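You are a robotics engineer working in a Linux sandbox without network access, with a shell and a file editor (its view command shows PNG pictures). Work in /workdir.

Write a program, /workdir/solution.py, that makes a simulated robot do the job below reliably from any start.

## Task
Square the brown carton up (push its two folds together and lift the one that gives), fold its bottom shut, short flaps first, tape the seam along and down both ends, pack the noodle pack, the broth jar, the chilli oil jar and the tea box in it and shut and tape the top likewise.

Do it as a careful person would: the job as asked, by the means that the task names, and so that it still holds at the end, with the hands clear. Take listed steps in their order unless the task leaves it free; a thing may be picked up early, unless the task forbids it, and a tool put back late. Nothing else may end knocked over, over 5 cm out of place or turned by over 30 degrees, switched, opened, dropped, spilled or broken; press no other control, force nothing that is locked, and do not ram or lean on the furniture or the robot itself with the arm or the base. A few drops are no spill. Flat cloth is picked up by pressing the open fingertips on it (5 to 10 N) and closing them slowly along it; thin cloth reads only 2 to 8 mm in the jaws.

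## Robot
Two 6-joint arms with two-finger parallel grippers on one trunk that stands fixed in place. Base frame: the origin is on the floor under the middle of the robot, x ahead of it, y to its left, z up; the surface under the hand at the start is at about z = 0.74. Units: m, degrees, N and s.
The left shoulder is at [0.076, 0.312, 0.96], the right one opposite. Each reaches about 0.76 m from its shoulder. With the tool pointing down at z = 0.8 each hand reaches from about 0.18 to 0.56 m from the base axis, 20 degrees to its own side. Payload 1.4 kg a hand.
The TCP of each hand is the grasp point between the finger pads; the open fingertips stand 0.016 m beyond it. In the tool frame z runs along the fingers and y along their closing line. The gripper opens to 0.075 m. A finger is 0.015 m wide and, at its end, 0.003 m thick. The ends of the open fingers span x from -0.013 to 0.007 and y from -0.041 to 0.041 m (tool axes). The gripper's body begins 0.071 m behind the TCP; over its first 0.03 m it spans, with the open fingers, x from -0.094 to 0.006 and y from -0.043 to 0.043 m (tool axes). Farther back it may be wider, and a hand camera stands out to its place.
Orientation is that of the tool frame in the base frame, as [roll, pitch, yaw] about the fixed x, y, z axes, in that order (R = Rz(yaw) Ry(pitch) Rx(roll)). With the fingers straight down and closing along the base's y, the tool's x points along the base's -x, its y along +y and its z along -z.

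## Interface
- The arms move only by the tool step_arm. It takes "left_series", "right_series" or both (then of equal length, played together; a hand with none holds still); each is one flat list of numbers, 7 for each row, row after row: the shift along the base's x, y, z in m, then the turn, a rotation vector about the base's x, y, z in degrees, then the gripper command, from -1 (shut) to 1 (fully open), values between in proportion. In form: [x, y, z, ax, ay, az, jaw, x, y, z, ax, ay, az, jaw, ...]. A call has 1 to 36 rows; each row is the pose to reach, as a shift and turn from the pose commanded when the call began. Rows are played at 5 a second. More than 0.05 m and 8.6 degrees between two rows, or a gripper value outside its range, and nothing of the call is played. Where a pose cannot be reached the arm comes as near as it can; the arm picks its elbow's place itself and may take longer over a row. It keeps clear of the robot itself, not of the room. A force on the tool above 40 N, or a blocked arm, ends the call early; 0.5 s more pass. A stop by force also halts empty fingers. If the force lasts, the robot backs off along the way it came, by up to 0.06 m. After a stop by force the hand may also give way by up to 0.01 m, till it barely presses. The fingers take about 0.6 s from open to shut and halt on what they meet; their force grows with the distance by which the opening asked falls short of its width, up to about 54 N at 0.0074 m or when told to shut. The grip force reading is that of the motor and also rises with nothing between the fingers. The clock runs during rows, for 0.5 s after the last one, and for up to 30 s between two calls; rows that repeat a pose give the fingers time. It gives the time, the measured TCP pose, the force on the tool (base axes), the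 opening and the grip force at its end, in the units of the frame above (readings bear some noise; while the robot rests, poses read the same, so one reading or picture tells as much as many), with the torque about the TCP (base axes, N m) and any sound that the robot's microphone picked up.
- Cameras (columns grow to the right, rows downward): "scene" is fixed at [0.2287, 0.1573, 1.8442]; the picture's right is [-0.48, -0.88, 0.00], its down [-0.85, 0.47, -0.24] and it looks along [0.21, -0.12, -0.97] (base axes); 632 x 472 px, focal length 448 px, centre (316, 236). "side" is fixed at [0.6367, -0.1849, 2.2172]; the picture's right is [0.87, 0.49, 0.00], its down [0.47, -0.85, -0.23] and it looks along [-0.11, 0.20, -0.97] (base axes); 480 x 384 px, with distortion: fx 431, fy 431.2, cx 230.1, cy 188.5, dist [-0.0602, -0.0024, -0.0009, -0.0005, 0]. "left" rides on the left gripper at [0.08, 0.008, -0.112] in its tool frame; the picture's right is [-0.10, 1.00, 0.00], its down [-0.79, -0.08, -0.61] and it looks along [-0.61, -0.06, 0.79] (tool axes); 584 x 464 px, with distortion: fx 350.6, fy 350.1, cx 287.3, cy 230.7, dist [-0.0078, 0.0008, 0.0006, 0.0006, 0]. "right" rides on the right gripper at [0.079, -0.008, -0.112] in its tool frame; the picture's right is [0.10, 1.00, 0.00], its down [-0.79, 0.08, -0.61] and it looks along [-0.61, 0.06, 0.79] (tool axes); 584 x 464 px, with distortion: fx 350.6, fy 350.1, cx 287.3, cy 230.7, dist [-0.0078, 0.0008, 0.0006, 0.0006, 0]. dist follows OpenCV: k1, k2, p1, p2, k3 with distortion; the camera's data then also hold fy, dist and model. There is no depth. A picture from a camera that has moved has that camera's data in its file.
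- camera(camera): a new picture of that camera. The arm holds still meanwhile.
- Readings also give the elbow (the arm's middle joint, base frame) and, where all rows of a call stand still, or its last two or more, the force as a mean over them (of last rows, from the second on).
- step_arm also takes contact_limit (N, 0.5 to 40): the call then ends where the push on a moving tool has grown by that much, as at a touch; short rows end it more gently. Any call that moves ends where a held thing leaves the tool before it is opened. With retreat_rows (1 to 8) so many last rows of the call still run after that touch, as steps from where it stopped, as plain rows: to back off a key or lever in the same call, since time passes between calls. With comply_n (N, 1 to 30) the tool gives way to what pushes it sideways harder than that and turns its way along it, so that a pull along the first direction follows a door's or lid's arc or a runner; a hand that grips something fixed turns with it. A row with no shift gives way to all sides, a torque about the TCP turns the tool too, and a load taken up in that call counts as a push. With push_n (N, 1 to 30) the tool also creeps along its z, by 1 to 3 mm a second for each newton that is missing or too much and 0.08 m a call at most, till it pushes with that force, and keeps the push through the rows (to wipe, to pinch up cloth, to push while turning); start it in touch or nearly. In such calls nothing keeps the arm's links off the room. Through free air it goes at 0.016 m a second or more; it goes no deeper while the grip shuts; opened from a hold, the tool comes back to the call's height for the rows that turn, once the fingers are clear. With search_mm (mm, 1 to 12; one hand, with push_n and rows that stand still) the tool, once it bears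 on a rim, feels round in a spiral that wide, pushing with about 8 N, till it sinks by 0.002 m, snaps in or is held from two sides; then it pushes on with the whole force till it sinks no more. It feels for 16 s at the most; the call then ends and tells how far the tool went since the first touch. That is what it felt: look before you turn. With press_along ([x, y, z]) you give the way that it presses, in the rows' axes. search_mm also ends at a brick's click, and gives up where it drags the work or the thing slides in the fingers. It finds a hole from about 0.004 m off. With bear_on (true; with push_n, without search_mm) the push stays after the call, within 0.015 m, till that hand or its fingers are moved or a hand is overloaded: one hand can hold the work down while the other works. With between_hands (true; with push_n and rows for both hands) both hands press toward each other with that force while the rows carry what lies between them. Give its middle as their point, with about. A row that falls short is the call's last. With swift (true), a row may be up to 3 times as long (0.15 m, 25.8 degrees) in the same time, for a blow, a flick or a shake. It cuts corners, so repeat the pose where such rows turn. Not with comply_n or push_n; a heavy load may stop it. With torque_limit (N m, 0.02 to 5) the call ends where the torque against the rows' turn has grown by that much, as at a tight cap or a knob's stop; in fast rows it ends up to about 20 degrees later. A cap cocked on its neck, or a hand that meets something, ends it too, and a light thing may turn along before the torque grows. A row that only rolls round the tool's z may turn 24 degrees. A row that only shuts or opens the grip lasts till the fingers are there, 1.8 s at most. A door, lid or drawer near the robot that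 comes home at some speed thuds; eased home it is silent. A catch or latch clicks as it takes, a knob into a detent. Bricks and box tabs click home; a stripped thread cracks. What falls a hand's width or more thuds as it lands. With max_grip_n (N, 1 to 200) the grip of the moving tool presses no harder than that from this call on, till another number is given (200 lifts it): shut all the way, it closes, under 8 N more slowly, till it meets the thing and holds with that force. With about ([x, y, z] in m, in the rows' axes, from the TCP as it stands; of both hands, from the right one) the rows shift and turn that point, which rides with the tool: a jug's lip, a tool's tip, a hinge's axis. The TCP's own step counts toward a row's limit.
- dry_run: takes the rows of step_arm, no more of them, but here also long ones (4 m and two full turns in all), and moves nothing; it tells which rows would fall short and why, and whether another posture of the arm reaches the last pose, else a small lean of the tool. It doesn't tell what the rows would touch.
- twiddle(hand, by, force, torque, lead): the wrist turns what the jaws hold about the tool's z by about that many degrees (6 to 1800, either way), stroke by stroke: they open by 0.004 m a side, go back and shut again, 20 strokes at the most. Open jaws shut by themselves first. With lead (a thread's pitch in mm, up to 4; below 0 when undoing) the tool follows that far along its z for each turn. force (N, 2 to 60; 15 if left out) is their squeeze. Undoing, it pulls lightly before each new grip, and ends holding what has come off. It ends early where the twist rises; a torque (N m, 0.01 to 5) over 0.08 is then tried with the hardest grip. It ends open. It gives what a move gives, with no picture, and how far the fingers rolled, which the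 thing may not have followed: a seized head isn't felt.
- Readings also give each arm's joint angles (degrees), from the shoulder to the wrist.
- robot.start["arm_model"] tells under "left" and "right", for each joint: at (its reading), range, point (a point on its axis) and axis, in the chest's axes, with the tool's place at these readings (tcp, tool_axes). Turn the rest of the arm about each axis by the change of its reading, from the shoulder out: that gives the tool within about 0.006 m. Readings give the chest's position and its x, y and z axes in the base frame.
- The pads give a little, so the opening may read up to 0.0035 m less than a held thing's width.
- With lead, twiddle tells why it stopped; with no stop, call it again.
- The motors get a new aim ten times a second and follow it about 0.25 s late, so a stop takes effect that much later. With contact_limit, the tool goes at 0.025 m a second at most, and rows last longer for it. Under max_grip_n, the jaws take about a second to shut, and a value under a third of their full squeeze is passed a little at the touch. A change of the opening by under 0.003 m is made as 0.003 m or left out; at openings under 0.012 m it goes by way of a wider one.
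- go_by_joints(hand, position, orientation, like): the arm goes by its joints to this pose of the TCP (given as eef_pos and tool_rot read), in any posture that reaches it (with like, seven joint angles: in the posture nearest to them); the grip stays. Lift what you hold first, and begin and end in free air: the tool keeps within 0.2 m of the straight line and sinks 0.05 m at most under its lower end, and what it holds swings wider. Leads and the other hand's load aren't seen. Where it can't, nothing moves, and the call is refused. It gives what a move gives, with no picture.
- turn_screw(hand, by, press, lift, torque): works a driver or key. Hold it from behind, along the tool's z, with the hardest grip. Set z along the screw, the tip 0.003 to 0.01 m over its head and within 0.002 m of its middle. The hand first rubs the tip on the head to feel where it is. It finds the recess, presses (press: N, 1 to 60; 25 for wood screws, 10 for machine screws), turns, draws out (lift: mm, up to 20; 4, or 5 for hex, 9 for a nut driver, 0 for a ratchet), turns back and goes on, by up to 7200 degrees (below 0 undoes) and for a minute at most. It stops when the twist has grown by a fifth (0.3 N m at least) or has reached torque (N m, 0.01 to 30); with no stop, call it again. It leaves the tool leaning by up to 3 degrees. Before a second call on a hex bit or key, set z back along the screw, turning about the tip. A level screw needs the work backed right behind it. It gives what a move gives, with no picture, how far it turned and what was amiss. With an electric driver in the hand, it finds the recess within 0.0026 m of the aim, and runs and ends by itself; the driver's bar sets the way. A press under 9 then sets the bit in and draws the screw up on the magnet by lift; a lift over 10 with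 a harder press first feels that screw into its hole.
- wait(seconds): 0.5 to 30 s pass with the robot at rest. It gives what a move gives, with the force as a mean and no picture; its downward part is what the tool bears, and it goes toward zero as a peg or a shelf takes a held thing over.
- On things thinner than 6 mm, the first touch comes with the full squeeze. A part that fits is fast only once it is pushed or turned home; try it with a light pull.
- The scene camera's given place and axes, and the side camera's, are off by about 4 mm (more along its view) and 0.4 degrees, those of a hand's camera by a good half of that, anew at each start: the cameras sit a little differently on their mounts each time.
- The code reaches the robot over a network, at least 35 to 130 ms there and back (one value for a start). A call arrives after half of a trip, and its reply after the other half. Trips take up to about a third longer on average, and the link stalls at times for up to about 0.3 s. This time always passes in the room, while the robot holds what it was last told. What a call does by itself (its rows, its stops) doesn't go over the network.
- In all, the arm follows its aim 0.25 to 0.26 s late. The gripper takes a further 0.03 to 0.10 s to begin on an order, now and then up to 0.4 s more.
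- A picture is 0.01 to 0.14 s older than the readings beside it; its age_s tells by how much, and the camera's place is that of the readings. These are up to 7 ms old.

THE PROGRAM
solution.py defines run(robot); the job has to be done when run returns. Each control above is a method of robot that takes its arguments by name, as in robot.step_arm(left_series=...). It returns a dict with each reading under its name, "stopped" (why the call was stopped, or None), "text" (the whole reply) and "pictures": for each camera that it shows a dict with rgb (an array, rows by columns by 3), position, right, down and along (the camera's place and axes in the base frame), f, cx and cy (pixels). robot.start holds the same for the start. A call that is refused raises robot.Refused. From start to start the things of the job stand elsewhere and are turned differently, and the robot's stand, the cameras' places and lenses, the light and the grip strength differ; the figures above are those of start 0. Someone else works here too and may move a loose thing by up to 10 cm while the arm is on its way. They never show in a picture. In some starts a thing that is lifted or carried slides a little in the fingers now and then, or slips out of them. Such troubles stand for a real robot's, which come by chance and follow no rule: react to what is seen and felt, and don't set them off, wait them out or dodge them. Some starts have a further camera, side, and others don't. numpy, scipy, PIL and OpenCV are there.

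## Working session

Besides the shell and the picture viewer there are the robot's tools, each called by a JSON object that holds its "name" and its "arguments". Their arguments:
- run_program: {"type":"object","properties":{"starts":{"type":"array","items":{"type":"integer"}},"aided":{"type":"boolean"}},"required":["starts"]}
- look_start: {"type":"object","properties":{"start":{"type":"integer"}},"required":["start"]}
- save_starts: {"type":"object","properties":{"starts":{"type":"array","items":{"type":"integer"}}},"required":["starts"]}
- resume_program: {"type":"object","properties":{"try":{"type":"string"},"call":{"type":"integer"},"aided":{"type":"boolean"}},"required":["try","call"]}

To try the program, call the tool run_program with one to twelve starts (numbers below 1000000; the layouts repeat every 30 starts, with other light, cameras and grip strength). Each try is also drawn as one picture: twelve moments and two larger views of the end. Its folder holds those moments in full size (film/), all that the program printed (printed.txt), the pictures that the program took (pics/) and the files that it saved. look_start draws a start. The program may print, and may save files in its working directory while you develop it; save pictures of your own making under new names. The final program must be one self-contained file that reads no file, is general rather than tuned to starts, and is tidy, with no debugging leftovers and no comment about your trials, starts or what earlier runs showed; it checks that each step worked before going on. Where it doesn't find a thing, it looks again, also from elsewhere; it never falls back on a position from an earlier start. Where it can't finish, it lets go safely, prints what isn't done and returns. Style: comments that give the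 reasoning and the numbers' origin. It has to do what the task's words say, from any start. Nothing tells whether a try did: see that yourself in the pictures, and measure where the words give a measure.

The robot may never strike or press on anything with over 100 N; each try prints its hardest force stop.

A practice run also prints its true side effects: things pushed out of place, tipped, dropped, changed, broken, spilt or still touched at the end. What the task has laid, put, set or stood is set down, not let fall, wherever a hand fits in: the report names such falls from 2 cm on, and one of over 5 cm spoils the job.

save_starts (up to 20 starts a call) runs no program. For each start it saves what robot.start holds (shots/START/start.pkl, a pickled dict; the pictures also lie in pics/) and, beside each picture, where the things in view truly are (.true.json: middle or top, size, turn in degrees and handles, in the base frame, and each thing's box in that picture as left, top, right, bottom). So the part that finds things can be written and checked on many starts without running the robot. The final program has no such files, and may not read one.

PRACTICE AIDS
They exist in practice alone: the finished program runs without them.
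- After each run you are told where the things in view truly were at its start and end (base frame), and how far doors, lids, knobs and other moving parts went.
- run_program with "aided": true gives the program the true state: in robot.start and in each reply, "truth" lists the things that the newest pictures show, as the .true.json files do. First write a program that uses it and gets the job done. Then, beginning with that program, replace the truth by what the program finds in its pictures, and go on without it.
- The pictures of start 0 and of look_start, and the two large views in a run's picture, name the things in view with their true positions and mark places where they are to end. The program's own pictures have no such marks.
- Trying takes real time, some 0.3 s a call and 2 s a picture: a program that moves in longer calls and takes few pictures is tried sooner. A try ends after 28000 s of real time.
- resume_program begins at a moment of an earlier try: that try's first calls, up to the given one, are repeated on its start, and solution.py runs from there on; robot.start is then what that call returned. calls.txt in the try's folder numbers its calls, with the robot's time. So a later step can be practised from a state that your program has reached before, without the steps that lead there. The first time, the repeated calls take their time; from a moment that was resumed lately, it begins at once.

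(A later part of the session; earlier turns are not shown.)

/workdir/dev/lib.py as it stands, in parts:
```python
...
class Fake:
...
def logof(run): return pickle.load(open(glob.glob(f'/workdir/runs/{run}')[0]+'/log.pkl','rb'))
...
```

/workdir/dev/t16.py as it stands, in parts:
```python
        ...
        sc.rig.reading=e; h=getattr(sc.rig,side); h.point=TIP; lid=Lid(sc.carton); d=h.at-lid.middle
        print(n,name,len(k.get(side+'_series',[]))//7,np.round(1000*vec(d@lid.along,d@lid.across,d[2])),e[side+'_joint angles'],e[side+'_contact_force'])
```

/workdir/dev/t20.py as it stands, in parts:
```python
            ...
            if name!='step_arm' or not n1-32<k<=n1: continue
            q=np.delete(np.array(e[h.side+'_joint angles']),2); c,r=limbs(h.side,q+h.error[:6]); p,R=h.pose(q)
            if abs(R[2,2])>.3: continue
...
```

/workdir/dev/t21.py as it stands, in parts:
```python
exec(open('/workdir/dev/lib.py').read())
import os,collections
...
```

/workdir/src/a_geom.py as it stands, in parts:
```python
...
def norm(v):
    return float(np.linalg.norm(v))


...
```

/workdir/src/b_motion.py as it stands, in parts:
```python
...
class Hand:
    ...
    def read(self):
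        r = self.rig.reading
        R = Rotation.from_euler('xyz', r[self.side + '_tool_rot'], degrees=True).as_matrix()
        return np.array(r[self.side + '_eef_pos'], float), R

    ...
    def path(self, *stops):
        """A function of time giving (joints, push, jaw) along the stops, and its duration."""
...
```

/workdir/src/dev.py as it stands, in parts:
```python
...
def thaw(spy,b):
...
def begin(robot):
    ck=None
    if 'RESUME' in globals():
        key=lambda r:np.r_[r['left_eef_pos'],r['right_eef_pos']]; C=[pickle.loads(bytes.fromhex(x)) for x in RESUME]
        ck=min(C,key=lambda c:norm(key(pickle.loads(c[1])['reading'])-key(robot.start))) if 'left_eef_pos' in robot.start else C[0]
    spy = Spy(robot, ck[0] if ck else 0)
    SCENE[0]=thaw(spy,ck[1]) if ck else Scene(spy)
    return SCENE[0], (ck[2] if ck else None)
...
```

{"name": "run_program", "arguments": {"starts": [133,139,136,138,140,143,144,145,146,147,148,149], "aided": true}}

```text
start 133: the program ran to its end; ended at 1011 s after 557 calls; force stops 1, the hardest at 40 N; side effects: none; picture: runs/087_start133/film.png
truly, at the start (base frame, m): noodle pack middle [0.35, 0.31, 0.761], turned 17.0 degrees; brown carton inside top [0.499, 0.112, 0.813], turned -165.0 degrees; broth jar middle [0.485, -0.205, 0.773], turned 42.0 degrees; chilli oil jar middle [0.712, -0.144, 0.769], turned -132.0 degrees; tea box middle [0.639, 0.349, 0.77], turned 161.0 degrees; brown carton back bottom flap middle [0.353, 0.117, 0.751], turned to 0.0 degrees (shut 90.0, open 0.0); brown carton front bottom flap middle [0.488, 0.153, 0.742], turned to 0.0 degrees (shut 90.0, open 0.0); brown carton back wall middle [0.374, 0.038, 0.751], turned to 178.0 degrees (shut 90.0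, open 0.0); brown carton left bottom flap middle [0.528, 0.159, 0.748], turned to 0.0 degrees (shut 90.0, open 0.0); brown carton left wall middle [0.548, 0.084, 0.748], turned to 2.0 degrees (shut 90.0, open 0.0); brown carton back top flap middle [0.395, -0.041, 0.751], turned to 0.0 degrees (shut 90.0, open 0.0); brown carton right top flap middle [0.355, -0.047, 0.744], turned to -0.0 degrees (shut 90.0, open 0.0); brown carton front top flap middle [0.53, -0.004, 0.742], turned to 0.0 degrees (shut 90.0, open 0.0); red tape gun middle [0.597, -0.405, 0.769], turned 7.0 degrees; brown carton left top flap middle [0.568, 0.01, 0.748], turned to 0.0 degrees (shut 90.0, open 0.0)
truly, at the end (base frame, m): brown carton middle [0.424, -0.004, 0.787], turned -85.0 degrees; noodle pack middle [0.385, 0.01, 0.768], turned -81.0 degrees; brown carton inside top [0.353, -0.01, 0.748], turned -85.0 degrees; broth jar middle [0.36, -0.095, 0.782], turned -104.0 degrees; chilli oil jar middle [0.456, -0.319, 0.762], turned 165.0 degrees; tea box middle [0.639, 0.349, 0.77], turned 161.0 degrees; brown carton right top flap middle [0.362, -0.125, 0.865], turned to -0.0 degrees (shut 90.0, open 0.0); brown carton right wall middle [0.362, -0.125, 0.787], turned to 87.2 degrees (shut 90.0, open 0.0); brown carton right bottom flap middle [0.358, -0.089, 0.748], turned to 93.3 degrees (shut 90.0, open 0.0); red tape gun middle [0.603, -0.409, 0.769], turned 7.0 degrees; brown carton front top flap middle [0.425, -0.004, 0.869], turned to -0.2 degrees (shut 90.0, open 0.0); brown carton back top flap middle [0.283, -0.022, 0.869], turned to 1.4 degrees (shut 90.0, open 0.0); brown carton left top flap middle [0.344, 0.098, 0.865], turned to 1.0 degrees (shut 90.0, open 0.0);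 brown carton back wall middle [0.282, -0.022, 0.787], turned to 92.8 degrees (shut 90.0, open 0.0); brown carton left wall middle [0.344, 0.098, 0.787], turned to 87.2 degrees (shut 90.0, open 0.0); brown carton back bottom flap middle [0.317, -0.019, 0.742], turned to 90.4 degrees (shut 90.0, open 0.0)
truly, parts that move: brown carton back bottom flap turns from 90 (shut) to 0 (open) degrees: 0 at the start, -17 to 90.9 on the way, 90.4 at the end; brown carton front bottom flap turns from 90 (shut) to 0 (open) degrees: 0 at the start, -0.4 to 90.6 on the way, 90.4 at the end; brown carton back wall turns from 90 (shut) to 0 (open) degrees: 178 at the start, 45 to 178 on the way, 92.8 at the end; brown carton left bottom flap turns from 90 (shut) to 0 (open) degrees: 0 at the start, 0 to 162.3 on the way, 90.5 at the end; brown carton left wall turns from 90 (shut) to 0 (open) degrees: 2 at the start, 2 to 135 on the way, 87.2 at the end; brown carton back top flap turns from 90 (shut) to 0 (open) degrees: 0 at the start, -0.6 to 6.3 on the way, 1.4 at the end; brown carton right top flap turns from 90 (shut) to 0 (open) degrees: -0 at the start, -0.1 to -0 on the way, -0 at the end; brown carton front top flap turns from 90 (shut) to 0 (open) degrees: 0 at the start, -0.7 to 5.4 on the way, -0.2 at the end
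  (338) STOP stopped in row 5 (right hand): the force on the tool passed its limit at 40 N (the readings are from after the
survey:50 clear:91 square:139 stood:149 shorts:178 longs:230 taped:325 upright:394 t=1011 cpu=66
(557) Stuck('not found: chilli oil jar') pack:2666 retrying:1749 find:1455
slack 270l:-3

start 139: the program ran to its end; ended at 1256 s after 688 calls; force stops 0; side effects: none; picture: runs/087_start139/film.png
truly, at the start (base frame, m): brown carton middle [0.422, -0.087, 0.742], turned -2.0 degrees; noodle pack middle [0.332, 0.239, 0.761], turned 160.0 degrees; brown carton inside top [0.421, -0.127, 0.813], turned -2.0 degrees; broth jar middle [0.358, -0.261, 0.773], turned 33.0 degrees; chilli oil jar middle [0.6, -0.27, 0.769], turned 34.0 degrees; tea box middle [0.579, 0.298, 0.77], turned 37.0 degrees; brown carton left bottom flap middle [0.38, -0.164, 0.748], turned to 0.0 degrees (shut 90.0, open 0.0); brown carton front bottom flap middle [0.42, -0.169, 0.742], turned to 0.0 degrees (shut 90.0, open 0.0); brown carton left top flap middle [0.384, -0.009, 0.748], turned to 0.0 degrees (shut 90.0, open 0.0); brown carton left wall middle [0.382, -0.086, 0.748], turned to 2.0 degrees (shut 90.0, open 0.0); brown carton front top flap middle [0.424, -0.006, 0.742], turned to 0.0 degrees (shut 90.0, open 0.0); brown carton back bottom flap middle [0.559, -0.172, 0.751], turned to 0.0 degrees (shut 90.0, open 0.0); brown carton back wall middle [0.562, -0.091, 0.751], turned to 178.0 degrees (shut 90.0, open 0.0); brown carton back top flap middle [0.564, -0.01, 0.751], turned to 0.0 degrees (shut 90.0, open 0.0)
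truly, at the end (base frame, m): brown carton middle [0.518, 0.018, 0.787], turned -34.0 degrees; brown carton back wall middle [0.443, -0.105, 0.787], turned to 92.7 degrees (shut 90.0, open 0.0); brown carton back top flap middle [0.463, -0.075, 0.833], turned to 90.3 degrees (shut 90.0, open 0.0); brown carton right top flap middle [0.543, -0.087, 0.829], turned to 90.0 degrees (shut 90.0, open 0.0)
truly, parts that move: brown carton left bottom flap turns from 90 (shut) to 0 (open) degrees: 0 at the start, 0 to 162 on the way, 89.7 at the end; brown carton front bottom flap turns from 90 (shut) to 0 (open) degrees: 0 at the start, 0 to 90.6 on the way, 90 at the end; brown carton left top flap turns from 90 (shut) to 0 (open) degrees: 0 at the start, 0 to 106.7 on the way, 90 at the end; brown carton left wall turns from 90 (shut) to 0 (open) degrees: 2 at the start, 2 to 135 on the way, 87.4 at the end; brown carton front top flap turns from 90 (shut) to 0 (open) degrees: 0 at the start, 0 to 90.4 on the way, 90.3 at the end; brown carton back bottom flap turns from 90 (shut) to 0 (open) degrees: 0 at the start, -16.6 to 90.9 on the way, 90 at the end; brown carton back wall turns from 90 (shut) to 0 (open) degrees: 178 at the start, 45 to 178 on the way, 92.7 at the end; brown carton back top flap turns from 90 (shut) to 0 (open) degrees: 0 at the start, -1 to 90.3 on the way, 90.3 at the end
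survey:46 clear:87 square:142 stood:150 shorts:178 longs:226 taped:313 upright:373 packed:519 tshorts:535 tlongs:585 ttaped:664 back:686 t=1252 cpu=64
slack 253r:-2 676r:0

start 136: the program ran to its end; ended at 1185 s after 649 calls; force stops 0; side effects: none; picture: runs/087_start136/film.png
truly, at the start (base frame, m): noodle pack middle [0.331, 0.332, 0.761], turned 160.0 degrees; brown carton inside top [0.473, -0.009, 0.813], turned 150.0 degrees; broth jar middle [0.442, -0.238, 0.773], turned 91.0 degrees; chilli oil jar middle [0.523, -0.239, 0.769], turned -40.0 degrees; tea box middle [0.636, 0.339, 0.77], turned -116.0 degrees; brown carton right bottom flap middle [0.337, 0.115, 0.744], turned to -0.0 degrees (shut 90.0, open 0.0); brown carton back bottom flap middle [0.374, 0.098, 0.751], turned to 0.0 degrees (shut 90.0, open 0.0); brown carton back wall middle [0.332, 0.028, 0.751], turned to 178.0 degrees (shut 90.0, open 0.0); brown carton back top flap middle [0.291, -0.042, 0.751], turned to 0.0 degrees (shut 90.0, open 0.0); brown carton front bottom flap middle [0.494, 0.027, 0.742], turned to 0.0 degrees (shut 90.0, open 0.0); brown carton left bottom flap middle [0.527, 0.004, 0.748], turned to 0.0 degrees (shut 90.0, open 0.0); brown carton left wall middle [0.488, -0.063, 0.748], turned to 2.0 degrees (shut 90.0, open 0.0); brown carton front top flap middle [0.412, -0.113, 0.742], turned to 0.0 degrees (shut 90.0, open 0.0); brown carton left top flap middle [0.448, -0.13, 0.748], turned to 0.0 degrees (shut 90.0, open 0.0); red tape gun middle [0.579, -0.395, 0.769], turned 12.0 degrees
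truly, at the end (base frame, m): brown carton middle [0.518, 0.021, 0.787], turned -31.0 degrees; brown carton back wall middle [0.439, -0.099, 0.787], turned to 87.8 degrees (shut 90.0, open 0.0); red tape gun middle [0.583, -0.39, 0.769], turned 12.0 degrees; brown carton back top flap middle [0.457, -0.068, 0.833], turned to 90.3 degrees (shut 90.0, open 0.0); brown carton right top flap middle [0.544, -0.077, 0.829], turned to 90.0 degrees (shut 90.0, open 0.0)
truly, parts that move: brown carton right bottom flap turns from 90 (shut) to 0 (open) degrees: -0 at the start, -0.1 to 163 on the way, 89.7 at the end; brown carton back bottom flap turns from 90 (shut) to 0 (open) degrees: 0 at the start, -12.9 to 90.9 on the way, 90 at the end; brown carton back wall turns from 90 (shut) to 0 (open) degrees: 178 at the start, 45 to 178 on the way, 87.8 at the end; brown carton back top flap turns from 90 (shut) to 0 (open) degrees: 0 at the start, -0.7 to 90.3 on the way, 90.3 at the end; brown carton front bottom flap turns from 90 (shut) to 0 (open) degrees: 0 at the start, -1.8 to 90.6 on the way, 90 at the end; brown carton left bottom flap turns from 90 (shut) to 0 (open) degrees: 0 at the start, 0 to 162.6 on the way, 89.7 at the end; brown carton left wall turns from 90 (shut) to 0 (open) degrees: 2 at the start, 2 to 135 on the way, 92.2 at the end; brown carton front top flap turns from 90 (shut) to 0 (open) degrees: 0 at the start, 0 to 90.4 on the way, 90.3 at the end
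survey:45 clear:85 square:128 stood:136 shorts:164 longs:214 taped:280 upright:347 packed:485 tshorts:500 tlongs:549 ttaped:625 back:647 t=1181 cpu=58
slack 448l:-7 449l:2 450l:-90

start 138: the program ran to its end; ended at 902 s after 479 calls; force stops 7, the hardest at 40 N; side effects: none; picture: runs/087_start138/film.png
truly, at the start (base frame, m): brown carton middle [0.46, 0.141, 0.742], turned -88.0 degrees; noodle pack middle [0.333, 0.312, 0.761], turned 81.0 degrees; brown carton inside top [0.421, 0.139, 0.813], turned -88.0 degrees; broth jar middle [0.671, -0.142, 0.773], turned 14.0 degrees; chilli oil jar middle [0.466, -0.176, 0.769], turned 106.0 degrees; tea box middle [0.527, 0.438, 0.77], turned -81.0 degrees; brown carton left bottom flap middle [0.381, 0.178, 0.748], turned to 0.0 degrees (shut 90.0, open 0.0); brown carton front bottom flap middle [0.379, 0.138, 0.742], turned to 0.0 degrees (shut 90.0, open 0.0); brown carton left wall middle [0.459, 0.181, 0.748], turned to 2.0 degrees (shut 90.0, open 0.0); brown carton back bottom flap middle [0.385, -0.002, 0.751], turned to 0.0 degrees (shut 90.0, open 0.0); red tape gun middle [0.548, -0.378, 0.769], turned -9.0 degrees; brown carton right bottom flap middle [0.391, -0.042, 0.744], turned to -0.0 degrees (shut 90.0, open 0.0); brown carton back wall middle [0.466, 0.001, 0.751], turned to 178.0 degrees (shut 90.0, open 0.0); brown carton left top flap middle [0.536, 0.184, 0.748], turned to 0.0 degrees (shut 90.0, open 0.0); brown carton front top flap middle [0.542, 0.144, 0.742], turned to 0.0 degrees (shut 90.0, open 0.0); brown carton right wall middle [0.468, -0.039, 0.744], turned to 2.0 degrees (shut 90.0, open 0.0)
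truly, at the end (base frame, m): brown carton middle [0.416, 0.001, 0.787], turned -87.0 degrees; noodle pack middle [0.369, 0.013, 0.769], turned -88.0 degrees; brown carton inside top [0.344, -0.002, 0.748], turned -87.0 degrees; broth jar middle [0.29, -0.309, 0.773], turned 54.0 degrees; chilli oil jar middle [0.583, -0.371, 0.769], turned 52.0 degrees; tea box middle [0.527, 0.438, 0.77], turned -81.0 degrees; brown carton right top flap middle [0.35, -0.111, 0.865], turned to -0.0 degrees (shut 90.0, open 0.0); red tape gun middle [0.409, -0.455, 0.769], turned 179.0 degrees; brown carton right wall middle [0.35, -0.111, 0.787], turned to 92.5 degrees (shut 90.0, open 0.0); brown carton right bottom flap middle [0.35, -0.075, 0.746], turned to 90.5 degrees (shut 90.0, open 0.0); brown carton back top flap middle [0.273, 0.0, 0.869], turned to 0.9 degrees (shut 90.0, open 0.0); brown carton back wall middle [0.272, 0.0, 0.787], turned to 87.5 degrees (shut 90.0, open 0.0); brown carton back bottom flap middle [0.308, 0.002, 0.742], turned to 90.4 degrees (shut 90.0, open 0.0); brown carton front top flap middle [0.416, 0.001, 0.869], turned to 0.8 degrees (shut 90.0, open 0.0); brown carton front bottom flap middle [0.38, -0.001, 0.742], turned to 90.4 degrees (shut 90.0, open 0.0); brown carton left top flap middle [0.339, 0.112, 0.865], turned to 0.2 degrees (shut 90.0, open 0.0)
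truly, parts that move: brown carton left bottom flap turns from 90 (shut) to 0 (open) degrees: 0 at the start, 0 to 163.2 on the way, 90.2 at the end; brown carton front bottom flap turns from 90 (shut) to 0 (open) degrees: 0 at the start, 0 to 90.6 on the way, 90.4 at the end; brown carton left wall turns from 90 (shut) to 0 (open) degrees: 2 at the start, 2 to 135 on the way, 92.5 at the end; brown carton back bottom flap turns from 90 (shut) to 0 (open) degrees: 0 at the start, -17.4 to 90.9 on the way, 90.4 at the end; brown carton right bottom flap turns from 90 (shut) to 0 (open) degrees: -0 at the start, -0.1 to 163.5 on the way, 90.5 at the end; brown carton back wall turns from 90 (shut) to 0 (open) degrees: 178 at the start, 45 to 178 on the way, 87.5 at the end; brown carton left top flap turns from 90 (shut) to 0 (open) degrees: 0 at the start, 0 to 0.2 on the way, 0.2 at the end; brown carton front top flap turns from 90 (shut) to 0 (open) degrees: 0 at the start, 0 to 7 on the way, 0.8 at the end
  (393) STOP stopped in row 3 (right hand): the force on the tool passed its limit at 40 N (the readings are from after the
  (400) right hand out of reach, : row 6 (row 6: joint 4 at its end (1 is at the shoulder); short by 0.012 m and 2.0 degrees)
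  (402) STOP stopped in row 8 (right hand): the force on the tool passed its limit at 40 N (the readings are from after the
  (405) STOP stopped in row 3 (right hand): the force on the tool passed its limit at 40 N (the readings are from after the
  (407) STOP stopped in row 4 (right hand): the force on the tool passed its limit at 40 N (the readings are from after the
  (415) STOP stopped in row 3 (right hand): the force on the tool passed its limit at 40 N (the readings are from after the
  (417) STOP stopped in row 4 (right hand): the force on the tool passed its limit at 40 N (the readings are from after the
  (428) right hand out of reach, : row 1 (row 1: the arm can't take that pose from this posture; short by 0.01 m and 1.0 degrees)
  (429) STOP stopped (right hand): the force on the tool passed its limit at 40 N (the readings are from after the stop); t
survey:45 clear:112 square:139 stood:147 shorts:176 longs:223 taped:284 upright:350 t=902 cpu=58
(479) Stuck('the broth jar cannot be handled') pack:2666 retrying:1750
slack 390r:-1 399r:-1 406r:-90 412r:0 416r:-90 429r:-3

start 140: the program ran to its end; ended at 1300 s after 710 calls; force stops 0; side effects: none; picture: runs/087_start140/film.png
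truly, at the start (base frame, m): noodle pack middle [0.454, 0.402, 0.761], turned 144.0 degrees; brown carton inside top [0.502, 0.088, 0.813], turned -152.0 degrees; broth jar middle [0.583, -0.096, 0.773], turned 6.0 degrees; chilli oil jar middle [0.469, -0.208, 0.769], turned 135.0 degrees; tea box middle [0.598, 0.322, 0.77], turned -61.0 degrees; brown carton back bottom flap middle [0.359, 0.059, 0.751], turned to 0.0 degrees (shut 90.0, open 0.0); brown carton right bottom flap middle [0.325, 0.037, 0.744], turned to -0.0 degrees (shut 90.0, open 0.0); brown carton front bottom flap middle [0.482, 0.125, 0.742], turned to 0.0 degrees (shut 90.0, open 0.0); brown carton left bottom flap middle [0.52, 0.14, 0.748], turned to 0.0 degrees (shut 90.0, open 0.0); brown carton back wall middle [0.397, -0.013, 0.751], turned to 178.0 degrees (shut 90.0, open 0.0); brown carton left wall middle [0.556, 0.072, 0.748], turned to 2.0 degrees (shut 90.0, open 0.0); brown carton right top flap middle [0.398, -0.1, 0.744], turned to -0.0 degrees (shut 90.0, open 0.0); brown carton back top flap middle [0.435, -0.085, 0.751], turned to 0.0 degrees (shut 90.0, open 0.0); brown carton front top flap middle [0.559, -0.019, 0.742], turned to 0.0 degrees (shut 90.0, open 0.0); brown carton left top flap middle [0.592, 0.003, 0.748], turned to 0.0 degrees (shut 90.0, open 0.0)
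truly, at the end (base frame, m): brown carton middle [0.518, 0.02, 0.787], turned -30.0 degrees; brown carton back wall middle [0.44, -0.101, 0.787], turned to 87.5 degrees (shut 90.0, open 0.0); brown carton back top flap middle [0.458, -0.07, 0.833], turned to 90.3 degrees (shut 90.0, open 0.0); brown carton right top flap middle [0.545, -0.077, 0.829], turned to 90.0 degrees (shut 90.0, open 0.0); brown carton left top flap middle [0.412, -0.003, 0.829], turned to 90.0 degrees (shut 90.0, open 0.0)
truly, parts that move: brown carton back bottom flap turns from 90 (shut) to 0 (open) degrees: 0 at the start, -18.2 to 90.9 on the way, 90 at the end; brown carton right bottom flap turns from 90 (shut) to 0 (open) degrees: -0 at the start, -0 to 162.7 on the way, 89.7 at the end; brown carton front bottom flap turns from 90 (shut) to 0 (open) degrees: 0 at the start, -1.4 to 90.6 on the way, 90 at the end; brown carton left bottom flap turns from 90 (shut) to 0 (open) degrees: 0 at the start, 0 to 162.3 on the way, 89.7 at the end; brown carton back wall turns from 90 (shut) to 0 (open) degrees: 178 at the start, 45 to 178 on the way, 87.5 at the end; brown carton left wall turns from 90 (shut) to 0 (open) degrees: 2 at the start, 2 to 135 on the way, 92.5 at the end; brown carton right top flap turns from 90 (shut) to 0 (open) degrees: -0 at the start, -1 to 105.1 on the way, 90 at the end; brown carton back top flap turns from 90 (shut) to 0 (open) degrees: 0 at the start, -1.5 to 90.3 on the way, 90.3 at the end
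  (487) STOP stopped in row 11 (left hand): the arm was blocked; the commanded pose is now the measured one
survey:47 clear:101 square:144 stood:153 shorts:183 longs:233 taped:297 upright:352 packed:526 tshorts:542 tlongs:596 ttaped:682 back:708 t=1295 cpu=61
slack 85r:-4 86r:2 185l:-4 187l:2 286l:-90 321l:2 324l:2 394r:-1 424r:2

start 143: the program ran to its end; ended at 1305 s after 699 calls; force stops 0; side effects: none; picture: runs/087_start143/film.png
truly, at the start (base frame, m): brown carton middle [0.434, 0.07, 0.742], turned -87.0 degrees; noodle pack middle [0.495, 0.293, 0.761], turned 142.0 degrees; brown carton inside top [0.394, 0.068, 0.813], turned -87.0 degrees; broth jar middle [0.527, -0.237, 0.773], turned 173.0 degrees; chilli oil jar middle [0.43, -0.215, 0.769], turned 142.0 degrees; tea box middle [0.633, 0.274, 0.77], turned 160.0 degrees; brown carton back bottom flap middle [0.36, -0.074, 0.751], turned to 0.0 degrees (shut 90.0, open 0.0); brown carton right bottom flap middle [0.366, -0.114, 0.744], turned to -0.0 degrees (shut 90.0, open 0.0); brown carton back wall middle [0.441, -0.07, 0.751], turned to 178.0 degrees (shut 90.0, open 0.0); brown carton right wall middle [0.443, -0.11, 0.744], turned to 2.0 degrees (shut 90.0, open 0.0); brown carton front bottom flap middle [0.353, 0.065, 0.742], turned to 0.0 degrees (shut 90.0, open 0.0); brown carton left bottom flap middle [0.354, 0.106, 0.748], turned to 0.0 degrees (shut 90.0, open 0.0); brown carton back top flap middle [0.522, -0.066, 0.751], turned to 0.0 degrees (shut 90.0, open 0.0); brown carton right top flap middle [0.521, -0.106, 0.744], turned to -0.0 degrees (shut 90.0, open 0.0); brown carton left wall middle [0.432, 0.11, 0.748], turned to 2.0 degrees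 (shut 90.0, open 0.0); brown carton front top flap middle [0.515, 0.074, 0.742], turned to 0.0 degrees (shut 90.0, open 0.0)
truly, at the end (base frame, m): brown carton middle [0.52, 0.018, 0.787], turned -33.0 degrees; red tape gun middle [0.554, -0.388, 0.769], turned 4.0 degrees; brown carton back wall middle [0.441, -0.102, 0.787], turned to 89.6 degrees (shut 90.0, open 0.0); brown carton back top flap middle [0.461, -0.072, 0.833], turned to 90.3 degrees (shut 90.0, open 0.0); brown carton right top flap middle [0.545, -0.083, 0.829], turned to 90.0 degrees (shut 90.0, open 0.0); brown carton left wall middle [0.386, 0.018, 0.787], turned to 90.4 degrees (shut 90.0, open 0.0); brown carton left top flap middle [0.416, -0.001, 0.829], turned to 90.0 degrees (shut 90.0, open 0.0)
truly, parts that move: brown carton back bottom flap turns from 90 (shut) to 0 (open) degrees: 0 at the start, -15.4 to 90.9 on the way, 90 at the end; brown carton right bottom flap turns from 90 (shut) to 0 (open) degrees: -0 at the start, -0 to 163 on the way, 89.7 at the end; brown carton back wall turns from 90 (shut) to 0 (open) degrees: 178 at the start, 45 to 178 on the way, 89.6 at the end; brown carton right wall turns from 90 (shut) to 0 (open) degrees: 2 at the start, 2 to 135 on the way, 90.4 at the end; brown carton front bottom flap turns from 90 (shut) to 0 (open) degrees: 0 at the start, 0 to 90.9 on the way, 90 at the end; brown carton left bottom flap turns from 90 (shut) to 0 (open) degrees: 0 at the start, 0 to 163.2 on the way, 89.7 at the end; brown carton back top flap turns from 90 (shut) to 0 (open) degrees: 0 at the start, -0.6 to 90.3 on the way, 90.3 at the end; brown carton right top flap turns from 90 (shut) to 0 (open) degrees: -0 at the start, -0.5 to 104.6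 on the way, 90 at the end
survey:44 clear:111 square:134 stood:142 shorts:172 longs:230 taped:295 upright:363 packed:532 tshorts:548 tlongs:600 ttaped:675 back:697 t=1301 cpu=65
slack 75r:0 91r:2 110r:-90 113r:2 397r:-3 402r:-90 406r:2 407r:-90

start 144: the program ran to its end; ended at 1216 s after 638 calls; force stops 0; side effects: none; picture: runs/087_start144/film.png
truly, at the start (base frame, m): noodle pack middle [0.442, 0.2, 0.761], turned -12.0 degrees; brown carton inside top [0.498, 0.017, 0.813], turned 176.0 degrees; broth jar middle [0.397, -0.344, 0.773], turned -15.0 degrees; chilli oil jar middle [0.498, -0.303, 0.769], turned -105.0 degrees; tea box middle [0.601, 0.164, 0.77], turned -54.0 degrees; brown carton back bottom flap middle [0.361, 0.067, 0.751], turned to 0.0 degrees (shut 90.0, open 0.0); brown carton right bottom flap middle [0.321, 0.066, 0.744], turned to -0.0 degrees (shut 90.0, open 0.0); brown carton right top flap middle [0.311, -0.089, 0.744], turned to -0.0 degrees (shut 90.0, open 0.0); brown carton back top flap middle [0.351, -0.095, 0.751], turned to 0.0 degrees (shut 90.0, open 0.0); brown carton right wall middle [0.316, -0.011, 0.744], turned to 2.0 degrees (shut 90.0, open 0.0); brown carton back wall middle [0.356, -0.014, 0.751], turned to 178.0 degrees (shut 90.0, open 0.0); brown carton front bottom flap middle [0.501, 0.058, 0.742], turned to 0.0 degrees (shut 90.0, open 0.0); brown carton left bottom flap middle [0.54, 0.052, 0.748], turned to 0.0 degrees (shut 90.0, open 0.0); brown carton front top flap middle [0.491, -0.104, 0.742], turned to 0.0 degrees (shut 90.0, open 0.0); brown carton left wall middle [0.536, -0.025, 0.748], turned to 2.0 degrees (shut 90.0, open 0.0); brown carton left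 top flap middle [0.531, -0.102, 0.748], turned to 0.0 degrees (shut 90.0, open 0.0)
truly, at the end (base frame, m): brown carton middle [0.517, 0.022, 0.787], turned -30.0 degrees; red tape gun middle [0.465, -0.508, 0.769], turned 18.0 degrees; brown carton back wall middle [0.44, -0.099, 0.787], turned to 87.7 degrees (shut 90.0, open 0.0); brown carton back top flap middle [0.458, -0.068, 0.833], turned to 90.3 degrees (shut 90.0, open 0.0); brown carton right top flap middle [0.546, -0.075, 0.829], turned to 90.0 degrees (shut 90.0, open 0.0); brown carton left top flap middle [0.412, -0.002, 0.829], turned to 90.0 degrees (shut 90.0, open 0.0)
truly, parts that move: brown carton back bottom flap turns from 90 (shut) to 0 (open) degrees: 0 at the start, -16.5 to 90.9 on the way, 90 at the end; brown carton right bottom flap turns from 90 (shut) to 0 (open) degrees: -0 at the start, -0 to 162 on the way, 89.7 at the end; brown carton right top flap turns from 90 (shut) to 0 (open) degrees: -0 at the start, -0.7 to 105.1 on the way, 90 at the end; brown carton back top flap turns from 90 (shut) to 0 (open) degrees: 0 at the start, -0.4 to 90.3 on the way, 90.3 at the end; brown carton right wall turns from 90 (shut) to 0 (open) degrees: 2 at the start, 2 to 135 on the way, 92.3 at the end; brown carton back wall turns from 90 (shut) to 0 (open) degrees: 178 at the start, 45 to 178 on the way, 87.7 at the end; brown carton front bottom flap turns from 90 (shut) to 0 (open) degrees: 0 at the start, -0.4 to 90.6 on the way, 90 at the end; brown carton left bottom flap turns from 90 (shut) to 0 (open) degrees: 0 at the start, 0 to 162.5 on the way, 89.9 at the end
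survey:45 clear:104 square:143 stood:151 shorts:182 longs:229 taped:294 upright:362 packed:483 tshorts:500 tlongs:554 ttaped:611 back:636 t=1212 cpu=50
slack 61l:2 322l:2 325l:2

start 145: the program ran to its end; ended at 1195 s after 648 calls; force stops 0; side effects: none; picture: runs/087_start145/film.png
truly, at the start (base frame, m): noodle pack middle [0.607, 0.41, 0.761], turned -171.0 degrees; brown carton inside top [0.514, 0.191, 0.813], turned -152.0 degrees; broth jar middle [0.579, -0.122, 0.773], turned -8.0 degrees; chilli oil jar middle [0.659, -0.085, 0.769], turned 111.0 degrees; tea box middle [0.407, 0.381, 0.77], turned -34.0 degrees; brown carton back bottom flap middle [0.371, 0.161, 0.751], turned to 0.0 degrees (shut 90.0, open 0.0); brown carton back wall middle [0.41, 0.09, 0.751], turned to 178.0 degrees (shut 90.0, open 0.0); brown carton front bottom flap middle [0.494, 0.228, 0.742], turned to 0.0 degrees (shut 90.0, open 0.0); brown carton left bottom flap middle [0.531, 0.244, 0.748], turned to 0.0 degrees (shut 90.0, open 0.0); red tape gun middle [0.6, -0.364, 0.769], turned 29.0 degrees; brown carton back top flap middle [0.449, 0.018, 0.751], turned to 0.0 degrees (shut 90.0, open 0.0); brown carton left wall middle [0.568, 0.176, 0.748], turned to 2.0 degrees (shut 90.0, open 0.0); brown carton front top flap middle [0.572, 0.085, 0.742], turned to 0.0 degrees (shut 90.0, open 0.0); brown carton left top flap middle [0.605, 0.108, 0.748], turned to 0.0 degrees (shut 90.0, open 0.0)
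truly, at the end (base frame, m): brown carton middle [0.519, 0.022, 0.787], turned -31.0 degrees; brown carton back wall middle [0.439, -0.098, 0.787], turned to 87.7 degrees (shut 90.0, open 0.0); brown carton back top flap middle [0.458, -0.067, 0.833], turned to 90.3 degrees (shut 90.0, open 0.0); red tape gun middle [0.603, -0.358, 0.769], turned 29.0 degrees; brown carton left wall middle [0.384, 0.02, 0.787], turned to 92.4 degrees (shut 90.0, open 0.0)
truly, parts that move: brown carton back bottom flap turns from 90 (shut) to 0 (open) degrees: 0 at the start, -16.5 to 90.9 on the way, 90 at the end; brown carton back wall turns from 90 (shut) to 0 (open) degrees: 178 at the start, 45 to 178 on the way, 87.7 at the end; brown carton front bottom flap turns from 90 (shut) to 0 (open) degrees: 0 at the start, -0.1 to 90.6 on the way, 90 at the end; brown carton left bottom flap turns from 90 (shut) to 0 (open) degrees: 0 at the start, 0 to 162.7 on the way, 89.8 at the end; brown carton back top flap turns from 90 (shut) to 0 (open) degrees: 0 at the start, -0.3 to 90.3 on the way, 90.3 at the end; brown carton left wall turns from 90 (shut) to 0 (open) degrees: 2 at the start, 2 to 135 on the way, 92.4 at the end; brown carton front top flap turns from 90 (shut) to 0 (open) degrees: 0 at the start, -0.3 to 90.4 on the way, 90.3 at the end; brown carton left top flap turns from 90 (shut) to 0 (open) degrees: 0 at the start, 0 to 106.7 on the way, 90 at the end
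survey:45 clear:82 square:123 stood:131 shorts:160 longs:205 taped:274 upright:338 packed:479 tshorts:495 tlongs:545 ttaped:623 back:646 t=1191 cpu=60

start 146: the program ran to its end; ended at 1297 s after 713 calls; force stops 0; side effects: none; picture: runs/087_start146/film.png
truly, at the start (base frame, m): brown carton middle [0.513, 0.089, 0.742], turned -101.0 degrees; noodle pack middle [0.298, 0.135, 0.761], turned 180.0 degrees; brown carton inside top [0.474, 0.097, 0.813], turned -101.0 degrees; broth jar middle [0.579, -0.252, 0.773], turned -99.0 degrees; chilli oil jar middle [0.675, -0.073, 0.769], turned 12.0 degrees; tea box middle [0.539, 0.291, 0.77], turned 117.0 degrees; brown carton left bottom flap middle [0.445, 0.144, 0.748], turned to 0.0 degrees (shut 90.0, open 0.0); brown carton front bottom flap middle [0.433, 0.105, 0.742], turned to 0.0 degrees (shut 90.0, open 0.0); brown carton left wall middle [0.521, 0.128, 0.748], turned to 2.0 degrees (shut 90.0, open 0.0); brown carton back bottom flap middle [0.406, -0.032, 0.751], turned to 0.0 degrees (shut 90.0, open 0.0); brown carton left top flap middle [0.597, 0.113, 0.748], turned to 0.0 degrees (shut 90.0, open 0.0); brown carton right bottom flap middle [0.402, -0.072, 0.744], turned to -0.0 degrees (shut 90.0, open 0.0); brown carton front top flap middle [0.593, 0.073, 0.742], turned to 0.0 degrees (shut 90.0, open 0.0); brown carton back wall middle [0.485, -0.048, 0.751], turned to 178.0 degrees (shut 90.0, open 0.0); red tape gun middle [0.573, -0.375, 0.769], turned 5.0 degrees; brown carton right wall middle [0.477, -0.088, 0.744], turned to 2.0 degrees (shut 90.0, open 0.0)
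truly, at the end (base frame, m): brown carton middle [0.524, 0.023, 0.787], turned -32.0 degrees; red tape gun middle [0.578, -0.37, 0.769], turned 7.0 degrees; brown carton back wall middle [0.452, -0.102, 0.787], turned to 92.7 degrees (shut 90.0, open 0.0); brown carton back top flap middle [0.471, -0.072, 0.833], turned to 90.3 degrees (shut 90.0, open 0.0); brown carton right top flap middle [0.552, -0.082, 0.829], turned to 90.0 degrees (shut 90.0, open 0.0)
truly, parts that move: brown carton left bottom flap turns from 90 (shut) to 0 (open) degrees: 0 at the start, 0 to 163.4 on the way, 89.7 at the end; brown carton front bottom flap turns from 90 (shut) to 0 (open) degrees: 0 at the start, 0 to 90.6 on the way, 90 at the end; brown carton left wall turns from 90 (shut) to 0 (open) degrees: 2 at the start, 2 to 135 on the way, 87.3 at the end; brown carton back bottom flap turns from 90 (shut) to 0 (open) degrees: 0 at the start, -15.3 to 90.9 on the way, 90 at the end; brown carton left top flap turns from 90 (shut) to 0 (open) degrees: 0 at the start, 0 to 106.7 on the way, 90 at the end; brown carton right bottom flap turns from 90 (shut) to 0 (open) degrees: -0 at the start, -0 to 163.4 on the way, 89.7 at the end; brown carton front top flap turns from 90 (shut) to 0 (open) degrees: 0 at the start, 0 to 90.4 on the way, 90.3 at the end; brown carton back wall turns from 90 (shut) to 0 (open) degrees: 178 at the start, 45 to 178 on the way, 92.7 at the end
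survey:46 clear:120 square:149 stood:158 shorts:187 longs:237 taped:306 upright:362 packed:548 tshorts:566 tlongs:618 ttaped:689 back:711 t=1293 cpu=66
slack 478r:-2

start 147: the program ran to its end; ended at 1270 s after 675 calls; force stops 0; side effects: none; picture: runs/087_start147/film.png
truly, at the start (base frame, m): brown carton middle [0.508, 0.064, 0.742], turned -73.0 degrees; noodle pack middle [0.597, 0.342, 0.761], turned 18.0 degrees; brown carton inside top [0.47, 0.052, 0.813], turned -73.0 degrees; broth jar middle [0.367, -0.214, 0.773], turned -168.0 degrees; chilli oil jar middle [0.756, -0.259, 0.769], turned -105.0 degrees; tea box middle [0.431, 0.233, 0.77], turned 24.0 degrees
truly, at the end (base frame, m): brown carton middle [0.524, 0.027, 0.787], turned -31.0 degrees; brown carton back wall middle [0.446, -0.094, 0.787], turned to 87.7 degrees (shut 90.0, open 0.0); brown carton back top flap middle [0.464, -0.063, 0.833], turned to 90.3 degrees (shut 90.0, open 0.0)
truly, parts that move: brown carton right bottom flap turns from 90 (shut) to 0 (open) degrees: -0 at the start, -0.1 to 163 on the way, 89.7 at the end; brown carton back bottom flap turns from 90 (shut) to 0 (open) degrees: 0 at the start, -15.2 to 90.9 on the way, 90 at the end; brown carton left bottom flap turns from 90 (shut) to 0 (open) degrees: 0 at the start, 0 to 163.1 on the way, 89.9 at the end; brown carton left wall turns from 90 (shut) to 0 (open) degrees: 2 at the start, 2 to 135 on the way, 92.3 at the end; brown carton left top flap turns from 90 (shut) to 0 (open) degrees: 0 at the start, 0 to 106.8 on the way, 90 at the end; brown carton front top flap turns from 90 (shut) to 0 (open) degrees: 0 at the start, 0 to 90.3 on the way, 90.3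 at the end; brown carton front bottom flap turns from 90 (shut) to 0 (open) degrees: 0 at the start, -1.5 to 90.6 on the way, 90 at the end; brown carton back wall turns from 90 (shut) to 0 (open) degrees: 178 at the start, 45 to 178 on the way, 87.7 at the end
survey:47 clear:86 square:137 stood:145 shorts:172 longs:222 taped:287 upright:354 packed:499 tshorts:514 tlongs:565 ttaped:639 back:673 t=1265 cpu=55
slack 80l:0 174l:0 229r:-90 233r:2 235r:-90 296r:1 586r:-6

start 148: the program ran to its end; ended at 1475 s after 822 calls; force stops 4, the hardest at 40 N; side effects: none; picture: runs/087_start148/film.png
truly, at the start (base frame, m): brown carton middle [0.474, 0.108, 0.742], turned 165.0 degrees; noodle pack middle [0.497, 0.446, 0.761], turned 63.0 degrees; brown carton inside top [0.484, 0.146, 0.813], turned 165.0 degrees; broth jar middle [0.688, -0.145, 0.773], turned -163.0 degrees; chilli oil jar middle [0.721, -0.06, 0.769], turned 75.0 degrees; tea box middle [0.615, 0.414, 0.77], turned -171.0 degrees; brown carton back bottom flap middle [0.361, 0.223, 0.751], turned to 0.0 degrees (shut 90.0, open 0.0); brown carton back wall middle [0.339, 0.145, 0.751], turned to 178.0 degrees (shut 90.0, open 0.0); brown carton front bottom flap middle [0.496, 0.186, 0.742], turned to 0.0 degrees (shut 90.0, open 0.0); brown carton left bottom flap middle [0.533, 0.172, 0.748], turned to 0.0 degrees (shut 90.0, open 0.0); red tape gun middle [0.529, -0.328, 0.769], turned 28.0 degrees; brown carton back top flap middle [0.317, 0.067, 0.751], turned to 0.0 degrees (shut 90.0, open 0.0); brown carton left wall middle [0.513, 0.097, 0.748], turned to 2.0 degrees (shut 90.0, open 0.0); brown carton front top flap middle [0.452, 0.029, 0.742],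 turned to 0.0 degrees (shut 90.0, open 0.0); brown carton left top flap middle [0.492, 0.023, 0.748], turned to 0.0 degrees (shut 90.0, open 0.0)
truly, at the end (base frame, m): brown carton middle [0.518, 0.023, 0.787], turned -29.0 degrees; red tape gun middle [0.534, -0.32, 0.769], turned 30.0 degrees; brown carton back wall middle [0.442, -0.099, 0.787], turned to 87.7 degrees (shut 90.0, open 0.0); brown carton back top flap middle [0.46, -0.068, 0.833], turned to 90.3 degrees (shut 90.0, open 0.0); brown carton right top flap middle [0.547, -0.074, 0.829], turned to 90.0 degrees (shut 90.0, open 0.0); brown carton left top flap middle [0.413, -0.002, 0.829], turned to 90.0 degrees (shut 90.0, open 0.0)
truly, parts that move: brown carton back bottom flap turns from 90 (shut) to 0 (open) degrees: 0 at the start, -16 to 90.9 on the way, 90 at the end; brown carton back wall turns from 90 (shut) to 0 (open) degrees: 178 at the start, 45 to 178 on the way, 87.7 at the end; brown carton front bottom flap turns from 90 (shut) to 0 (open) degrees: 0 at the start, 0 to 90.6 on the way, 90 at the end; brown carton left bottom flap turns from 90 (shut) to 0 (open) degrees: 0 at the start, 0 to 161.5 on the way, 89.7 at the end; brown carton back top flap turns from 90 (shut) to 0 (open) degrees: 0 at the start, -2.2 to 90.3 on the way, 90.3 at the end; brown carton left wall turns from 90 (shut) to 0 (open) degrees: 2 at the start, 2 to 135 on the way, 92.3 at the end; brown carton front top flap turns from 90 (shut) to 0 (open) degrees: 0 at the start, 0 to 90.3 on the way, 90.3 at the end; brown carton left top flap turns from 90 (shut) to 0 (open) degrees: 0 at the start, 0 to 106.6 on the way, 90 at the end
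  (440) STOP stopped in row 3 (right hand): the force on the tool passed its limit at 40 N (the readings are from after the
  (458) STOP stopped in row 3 (right hand): the force on the tool passed its limit at 40 N (the readings are from after the
  (466) STOP stopped in row 3 (right hand): the force on the tool passed its limit at 40 N (the readings are from after the
  (479) STOP stopped in row 2 (right hand): the force on the tool passed its limit at 40 N (the readings are from after the
  (782) right hand out of reach, : row 8 (row 8: joint 4 at its end (1 is at the shoulder); short by 0.011 m and 1.0 degrees)
survey:45 clear:74 square:133 stood:141 shorts:170 longs:262 taped:328 upright:392 packed:636 tshorts:654 tlongs:715 ttaped:771 back:820 t=1471 cpu=75
slack 441r:-90 442r:-90 456r:-3 459r:-90 460r:-90 464r:-1 472r:-4 476r:-2 725r:-3 730r:1 767r:-90 781r:1

start 149: the program ran to its end; ended at 1365 s after 753 calls; force stops 0; side effects: none; picture: runs/087_start149/film.png
truly, at the start (base frame, m): brown carton middle [0.448, 0.18, 0.742], turned -100.0 degrees; noodle pack middle [0.396, 0.482, 0.761], turned 91.0 degrees; brown carton inside top [0.409, 0.187, 0.813], turned -100.0 degrees; broth jar middle [0.554, -0.112, 0.773], turned -133.0 degrees; chilli oil jar middle [0.678, -0.159, 0.769], turned -139.0 degrees; tea box middle [0.578, 0.423, 0.77], turned -141.0 degrees; red tape gun middle [0.472, -0.356, 0.769], turned 17.0 degrees; brown carton left bottom flap middle [0.378, 0.233, 0.748], turned to 0.0 degrees (shut 90.0, open 0.0); brown carton front bottom flap middle [0.368, 0.194, 0.742], turned to 0.0 degrees (shut 90.0, open 0.0); brown carton left wall middle [0.455, 0.22, 0.748], turned to 2.0 degrees (shut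 90.0, open 0.0); brown carton back bottom flap middle [0.344, 0.056, 0.751], turned to 0.0 degrees (shut 90.0, open 0.0); brown carton left top flap middle [0.531, 0.207, 0.748], turned to 0.0 degrees (shut 90.0, open 0.0); brown carton back wall middle [0.424, 0.042, 0.751], turned to 178.0 degrees (shut 90.0, open 0.0); brown carton front top flap middle [0.528, 0.167, 0.742], turned to 0.0 degrees (shut 90.0, open 0.0); brown carton right wall middle [0.417, 0.003, 0.744], turned to 2.0 degrees (shut 90.0, open 0.0); brown carton back top flap middle [0.504, 0.029, 0.751], turned to 0.0 degrees (shut 90.0, open 0.0)
truly, at the end (base frame, m): brown carton middle [0.51, 0.032, 0.787], turned -30.0 degrees; red tape gun middle [0.476, -0.351, 0.769], turned 17.0 degrees; brown carton back wall middle [0.433, -0.089, 0.787], turned to 87.8 degrees (shut 90.0, open 0.0); brown carton back top flap middle [0.451, -0.059, 0.833], turned to 90.3 degrees (shut 90.0, open 0.0); brown carton left wall middle [0.375, 0.027, 0.787], turned to 92.2 degrees (shut 90.0, open 0.0); brown carton left top flap middle [0.405, 0.008, 0.829], turned to 90.0 degrees (shut 90.0, open 0.0); brown carton right top flap middle [0.538, -0.066, 0.829], turned to 90.0 degrees (shut 90.0, open 0.0)
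truly, parts that move: brown carton left bottom flap turns from 90 (shut) to 0 (open) degrees: 0 at the start, 0 to 162.9 on the way, 89.7 at the end; brown carton front bottom flap turns from 90 (shut) to 0 (open) degrees: 0 at the start, 0 to 90.7 on the way, 90 at the end; brown carton left wall turns from 90 (shut) to 0 (open) degrees: 2 at the start, 2 to 135 on the way, 92.2 at the end; brown carton back bottom flap turns from 90 (shut) to 0 (open) degrees: 0 at the start, -16.1 to 90.9 on the way, 90 at the end; brown carton left top flap turns from 90 (shut) to 0 (open) degrees: 0 at the start, 0 to 105.9 on the way, 90 at the end; brown carton back wall turns from 90 (shut) to 0 (open) degrees: 178 at the start, 45 to 178 on the way, 87.8 at the end; brown carton front top flap turns from 90 (shut) to 0 (open) degrees: 0 at the start, 0 to 90.4 on the way, 90.3 at the end; brown carton right wall turns from 90 (shut) to 0 (open) degrees: 2 at the start, 2 to 96.3 on the way, 92.2 at the end
  (676) STOP stopped in row 6 (left hand): the arm was blocked (hand on something outside); the commanded pose is now the m
survey:45 clear:90 square:119 stood:129 shorts:157 longs:208 taped:294 upright:350 packed:528 tshorts:544 tlongs:593 ttaped:732 back:751 t=1361 cpu=65
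slack 0l:2 74r:-90 75r:2
```

```bash
cd /workdir
cat > dev/lg <<'E'
#!/usr/bin/env python3
# lg RUN a b side: compact log
exec(open('/workdir/dev/lib.py').read())
run,a,b,side=sys.argv[1],int(sys.argv[2]),int(sys.argv[3]),sys.argv[4]
for k,name,arg,e in logof(run):
    if a<=k<=b:
        if name=='camera':
            T={t['name']:t for t in e.get('truth',[])}; sc=thaw(Fake({}),e['scene'])
            print(k,arg['camera'],*[f"{t.name[:3]} {np.round(t.state).astype(int)} true {np.round(1000*np.array(T[n]['centre'])).astype(int)} {T[n]['yaw']:.0f} t{T[n].get('tilt',0):.0f}" for t in [sc.gun]+sc.goods for n in [t.name.replace('tape gun','red tape gun')] if n in T and t.state is not None and t.name[:3] in sys.argv[5:]])
        else:
            R=Rotation.from_euler('xyz',e[side+'_tool_rot'],degrees=True).as_matrix()
            print(k,name[:4],len(arg.get(side+'_series',[]))//7,np.round(1000*np.array(e[side+'_eef_pos'])).astype(int),f'tilt {np.degrees(np.arccos(-R[2,2])):.0f}',np.round(np.delete(e[side+'_joint angles'],2)).astype(int),'F',np.round(e[side+'_contact_force']).astype(int),f"w{1000*e[side+'_width']:.0f}",(e['stopped'] or '')[:40])
E
chmod +x dev/lg; dev/lg 087_start138 386 408 right bro
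```

```text
386 left bro [ 600 -300  160] true [ 586 -293  773] -15 t0
387 step 0 [ 301 -392 1035] tilt 11 [-21  -2  94  78  90   0] F [ 1 -1 -1] w0 
388 scene bro [ 600 -300  160] true [ 586 -293  773] -15 t0
389 side bro [ 600 -300  160] true [ 586 -293  773] -15 t0
390 step 3 [ 301 -392 1035] tilt 11 [-21  -2  94  78  90   0] F [1 0 0] w0 
391 step 21 [ 640 -308  856] tilt 20 [  0  71  22  72  76 -89] F [-12   0  -3] w75 
392 step 3 [ 606 -310  805] tilt 15 [ -1  73  27  74  76 -89] F [-2  2 -6] w75 
393 step 3 [ 610 -309  818] tilt 16 [ -1  71  28  74  76 -89] F [-6  0 -2] w75 stopped in row 3 (right hand): the force
394 right bro [ 600 -300  160] true [ 590 -292  773] -16 t0
395 step 5 [ 598 -293  813] tilt 15 [  1  68  37  70  77 -87] F [10 -1  8] w75 
396 step 7 [ 618 -303  858] tilt 17 [  0  68  26  75  77 -88] F [-13   0  -2] w75 
397 scene bro [ 600 -291  160] true [ 590 -292  773] -16 t0
398 side bro [ 600 -291  160] true [ 590 -292  773] -16 t0
399 step 18 [ 308 -390 1045] tilt 11 [-18   0  89  80  93   1] F [ 5 -1  4] w75 
400 step 12 [ 497 -353  976] tilt 9 [-9 42 48 83 95 46] F [-12   2  -7] w75 
401 go_b 0 [ 502 -353  980] tilt 10 [-9 42 47 83 95 47] F [-2  0  0] w75 
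402 step 8 [ 616 -281  861] tilt 12 [-1 68 26 75 96 87] F [6 1 1] w75 stopped in row 8 (right hand): the force
403 step 2 [ 590 -297  876] tilt 9 [-3 63 31 78 96 79] F [9 0 1] w75 
404 step 6 [ 613 -286  842] tilt 10 [-1 69 28 74 96 89] F [-14   0  -3] w75 
405 step 3 [ 620 -285  837] tilt 11 [-1 70 28 73 96 90] F [-22   0  -1] w75 stopped in row 3 (right hand): the force
406 right bro [ 600 -291  160] true [ 590 -292  773] -16 t0
407 step 5 [ 618 -289  830] tilt 10 [-2 71 26 74 95 90] F [ 7  0 -1] w75 stopped in row 4 (right hand): the force
408 step 7 [ 625 -289  836] tilt 12 [-2 70 27 72 95 90] F [11  0  0] w0 
```

```bash
cd /workdir; sed -n '/^# -* the arms\|^# -* arm/,$p' src/a_geom.py | head -130; cat > dev/t22.py <<'E'
exec(open('/workdir/dev/lib.py').read())
import os,collections
H=collections.defaultdict(list)
for d in sorted(glob.glob('/workdir/runs/08[457]_start*')):
    run=os.path.basename(d)
    for k,name,a,e in logof(run):
        if name!='step_arm': continue
        for s in('left','right'):
            if s+'_series' in a:
                q=np.delete(e[s+'_joint angles'],2); st='limit' in (e['stopped'] or '') and s in e['stopped']
                H[int(min(q[2],70)//5*5)].append((norm(e[s+'_contact_force']),st))
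                if st: print(run[:3],run[9:],k,s[0],np.round(q).astype(int),end=' | ')
print()
for b in sorted(H): v=np.array(H[b]); print(b,len(v),'stops',int(v[:,1].sum()),'F p50/p95/max',np.round(np.percentile(v[:,0],[50,95,100])))
E
python3 dev/t22.py
```

```text
087 133 338 r [  7  20 130  24  98  59] | 087 138 393 r [ -1  71  28  74  76 -89] | 087 138 402 r [-1 68 26 75 96 87] | 087 138 405 r [-1 70 28 73 96 90] | 087 138 407 r [-2 71 26 74 95 90] | 087 138 415 r [-6 73 27 72 87 96] | 087 138 417 r [-6 73 26 73 86 96] | 087 148 440 r [  -1   71   27   73   90 -100] | 087 148 458 r [  -1   70   27   73   91 -100] | 087 148 466 r [  -2   70   27   73   91 -110] | 087 148 479 r [  -2   73   28   73   90 -110] | 
15 7 stops 0 F p50/p95/max [ 5. 10. 11.]
20 57 stops 0 F p50/p95/max [ 8. 15. 20.]
25 124 stops 10 F p50/p95/max [10. 14. 33.]
30 117 stops 0 F p50/p95/max [ 9. 16. 17.]
35 169 stops 0 F p50/p95/max [10. 16. 19.]
40 170 stops 0 F p50/p95/max [ 7. 15. 17.]
45 174 stops 0 F p50/p95/max [ 9. 15. 17.]
50 192 stops 0 F p50/p95/max [ 8. 14. 22.]
55 238 stops 0 F p50/p95/max [ 8. 13. 21.]
60 412 stops 0 F p50/p95/max [ 9. 20. 23.]
65 503 stops 0 F p50/p95/max [ 8. 14. 22.]
70 15908 stops 1 F p50/p95/max [ 6. 13. 28.]
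```

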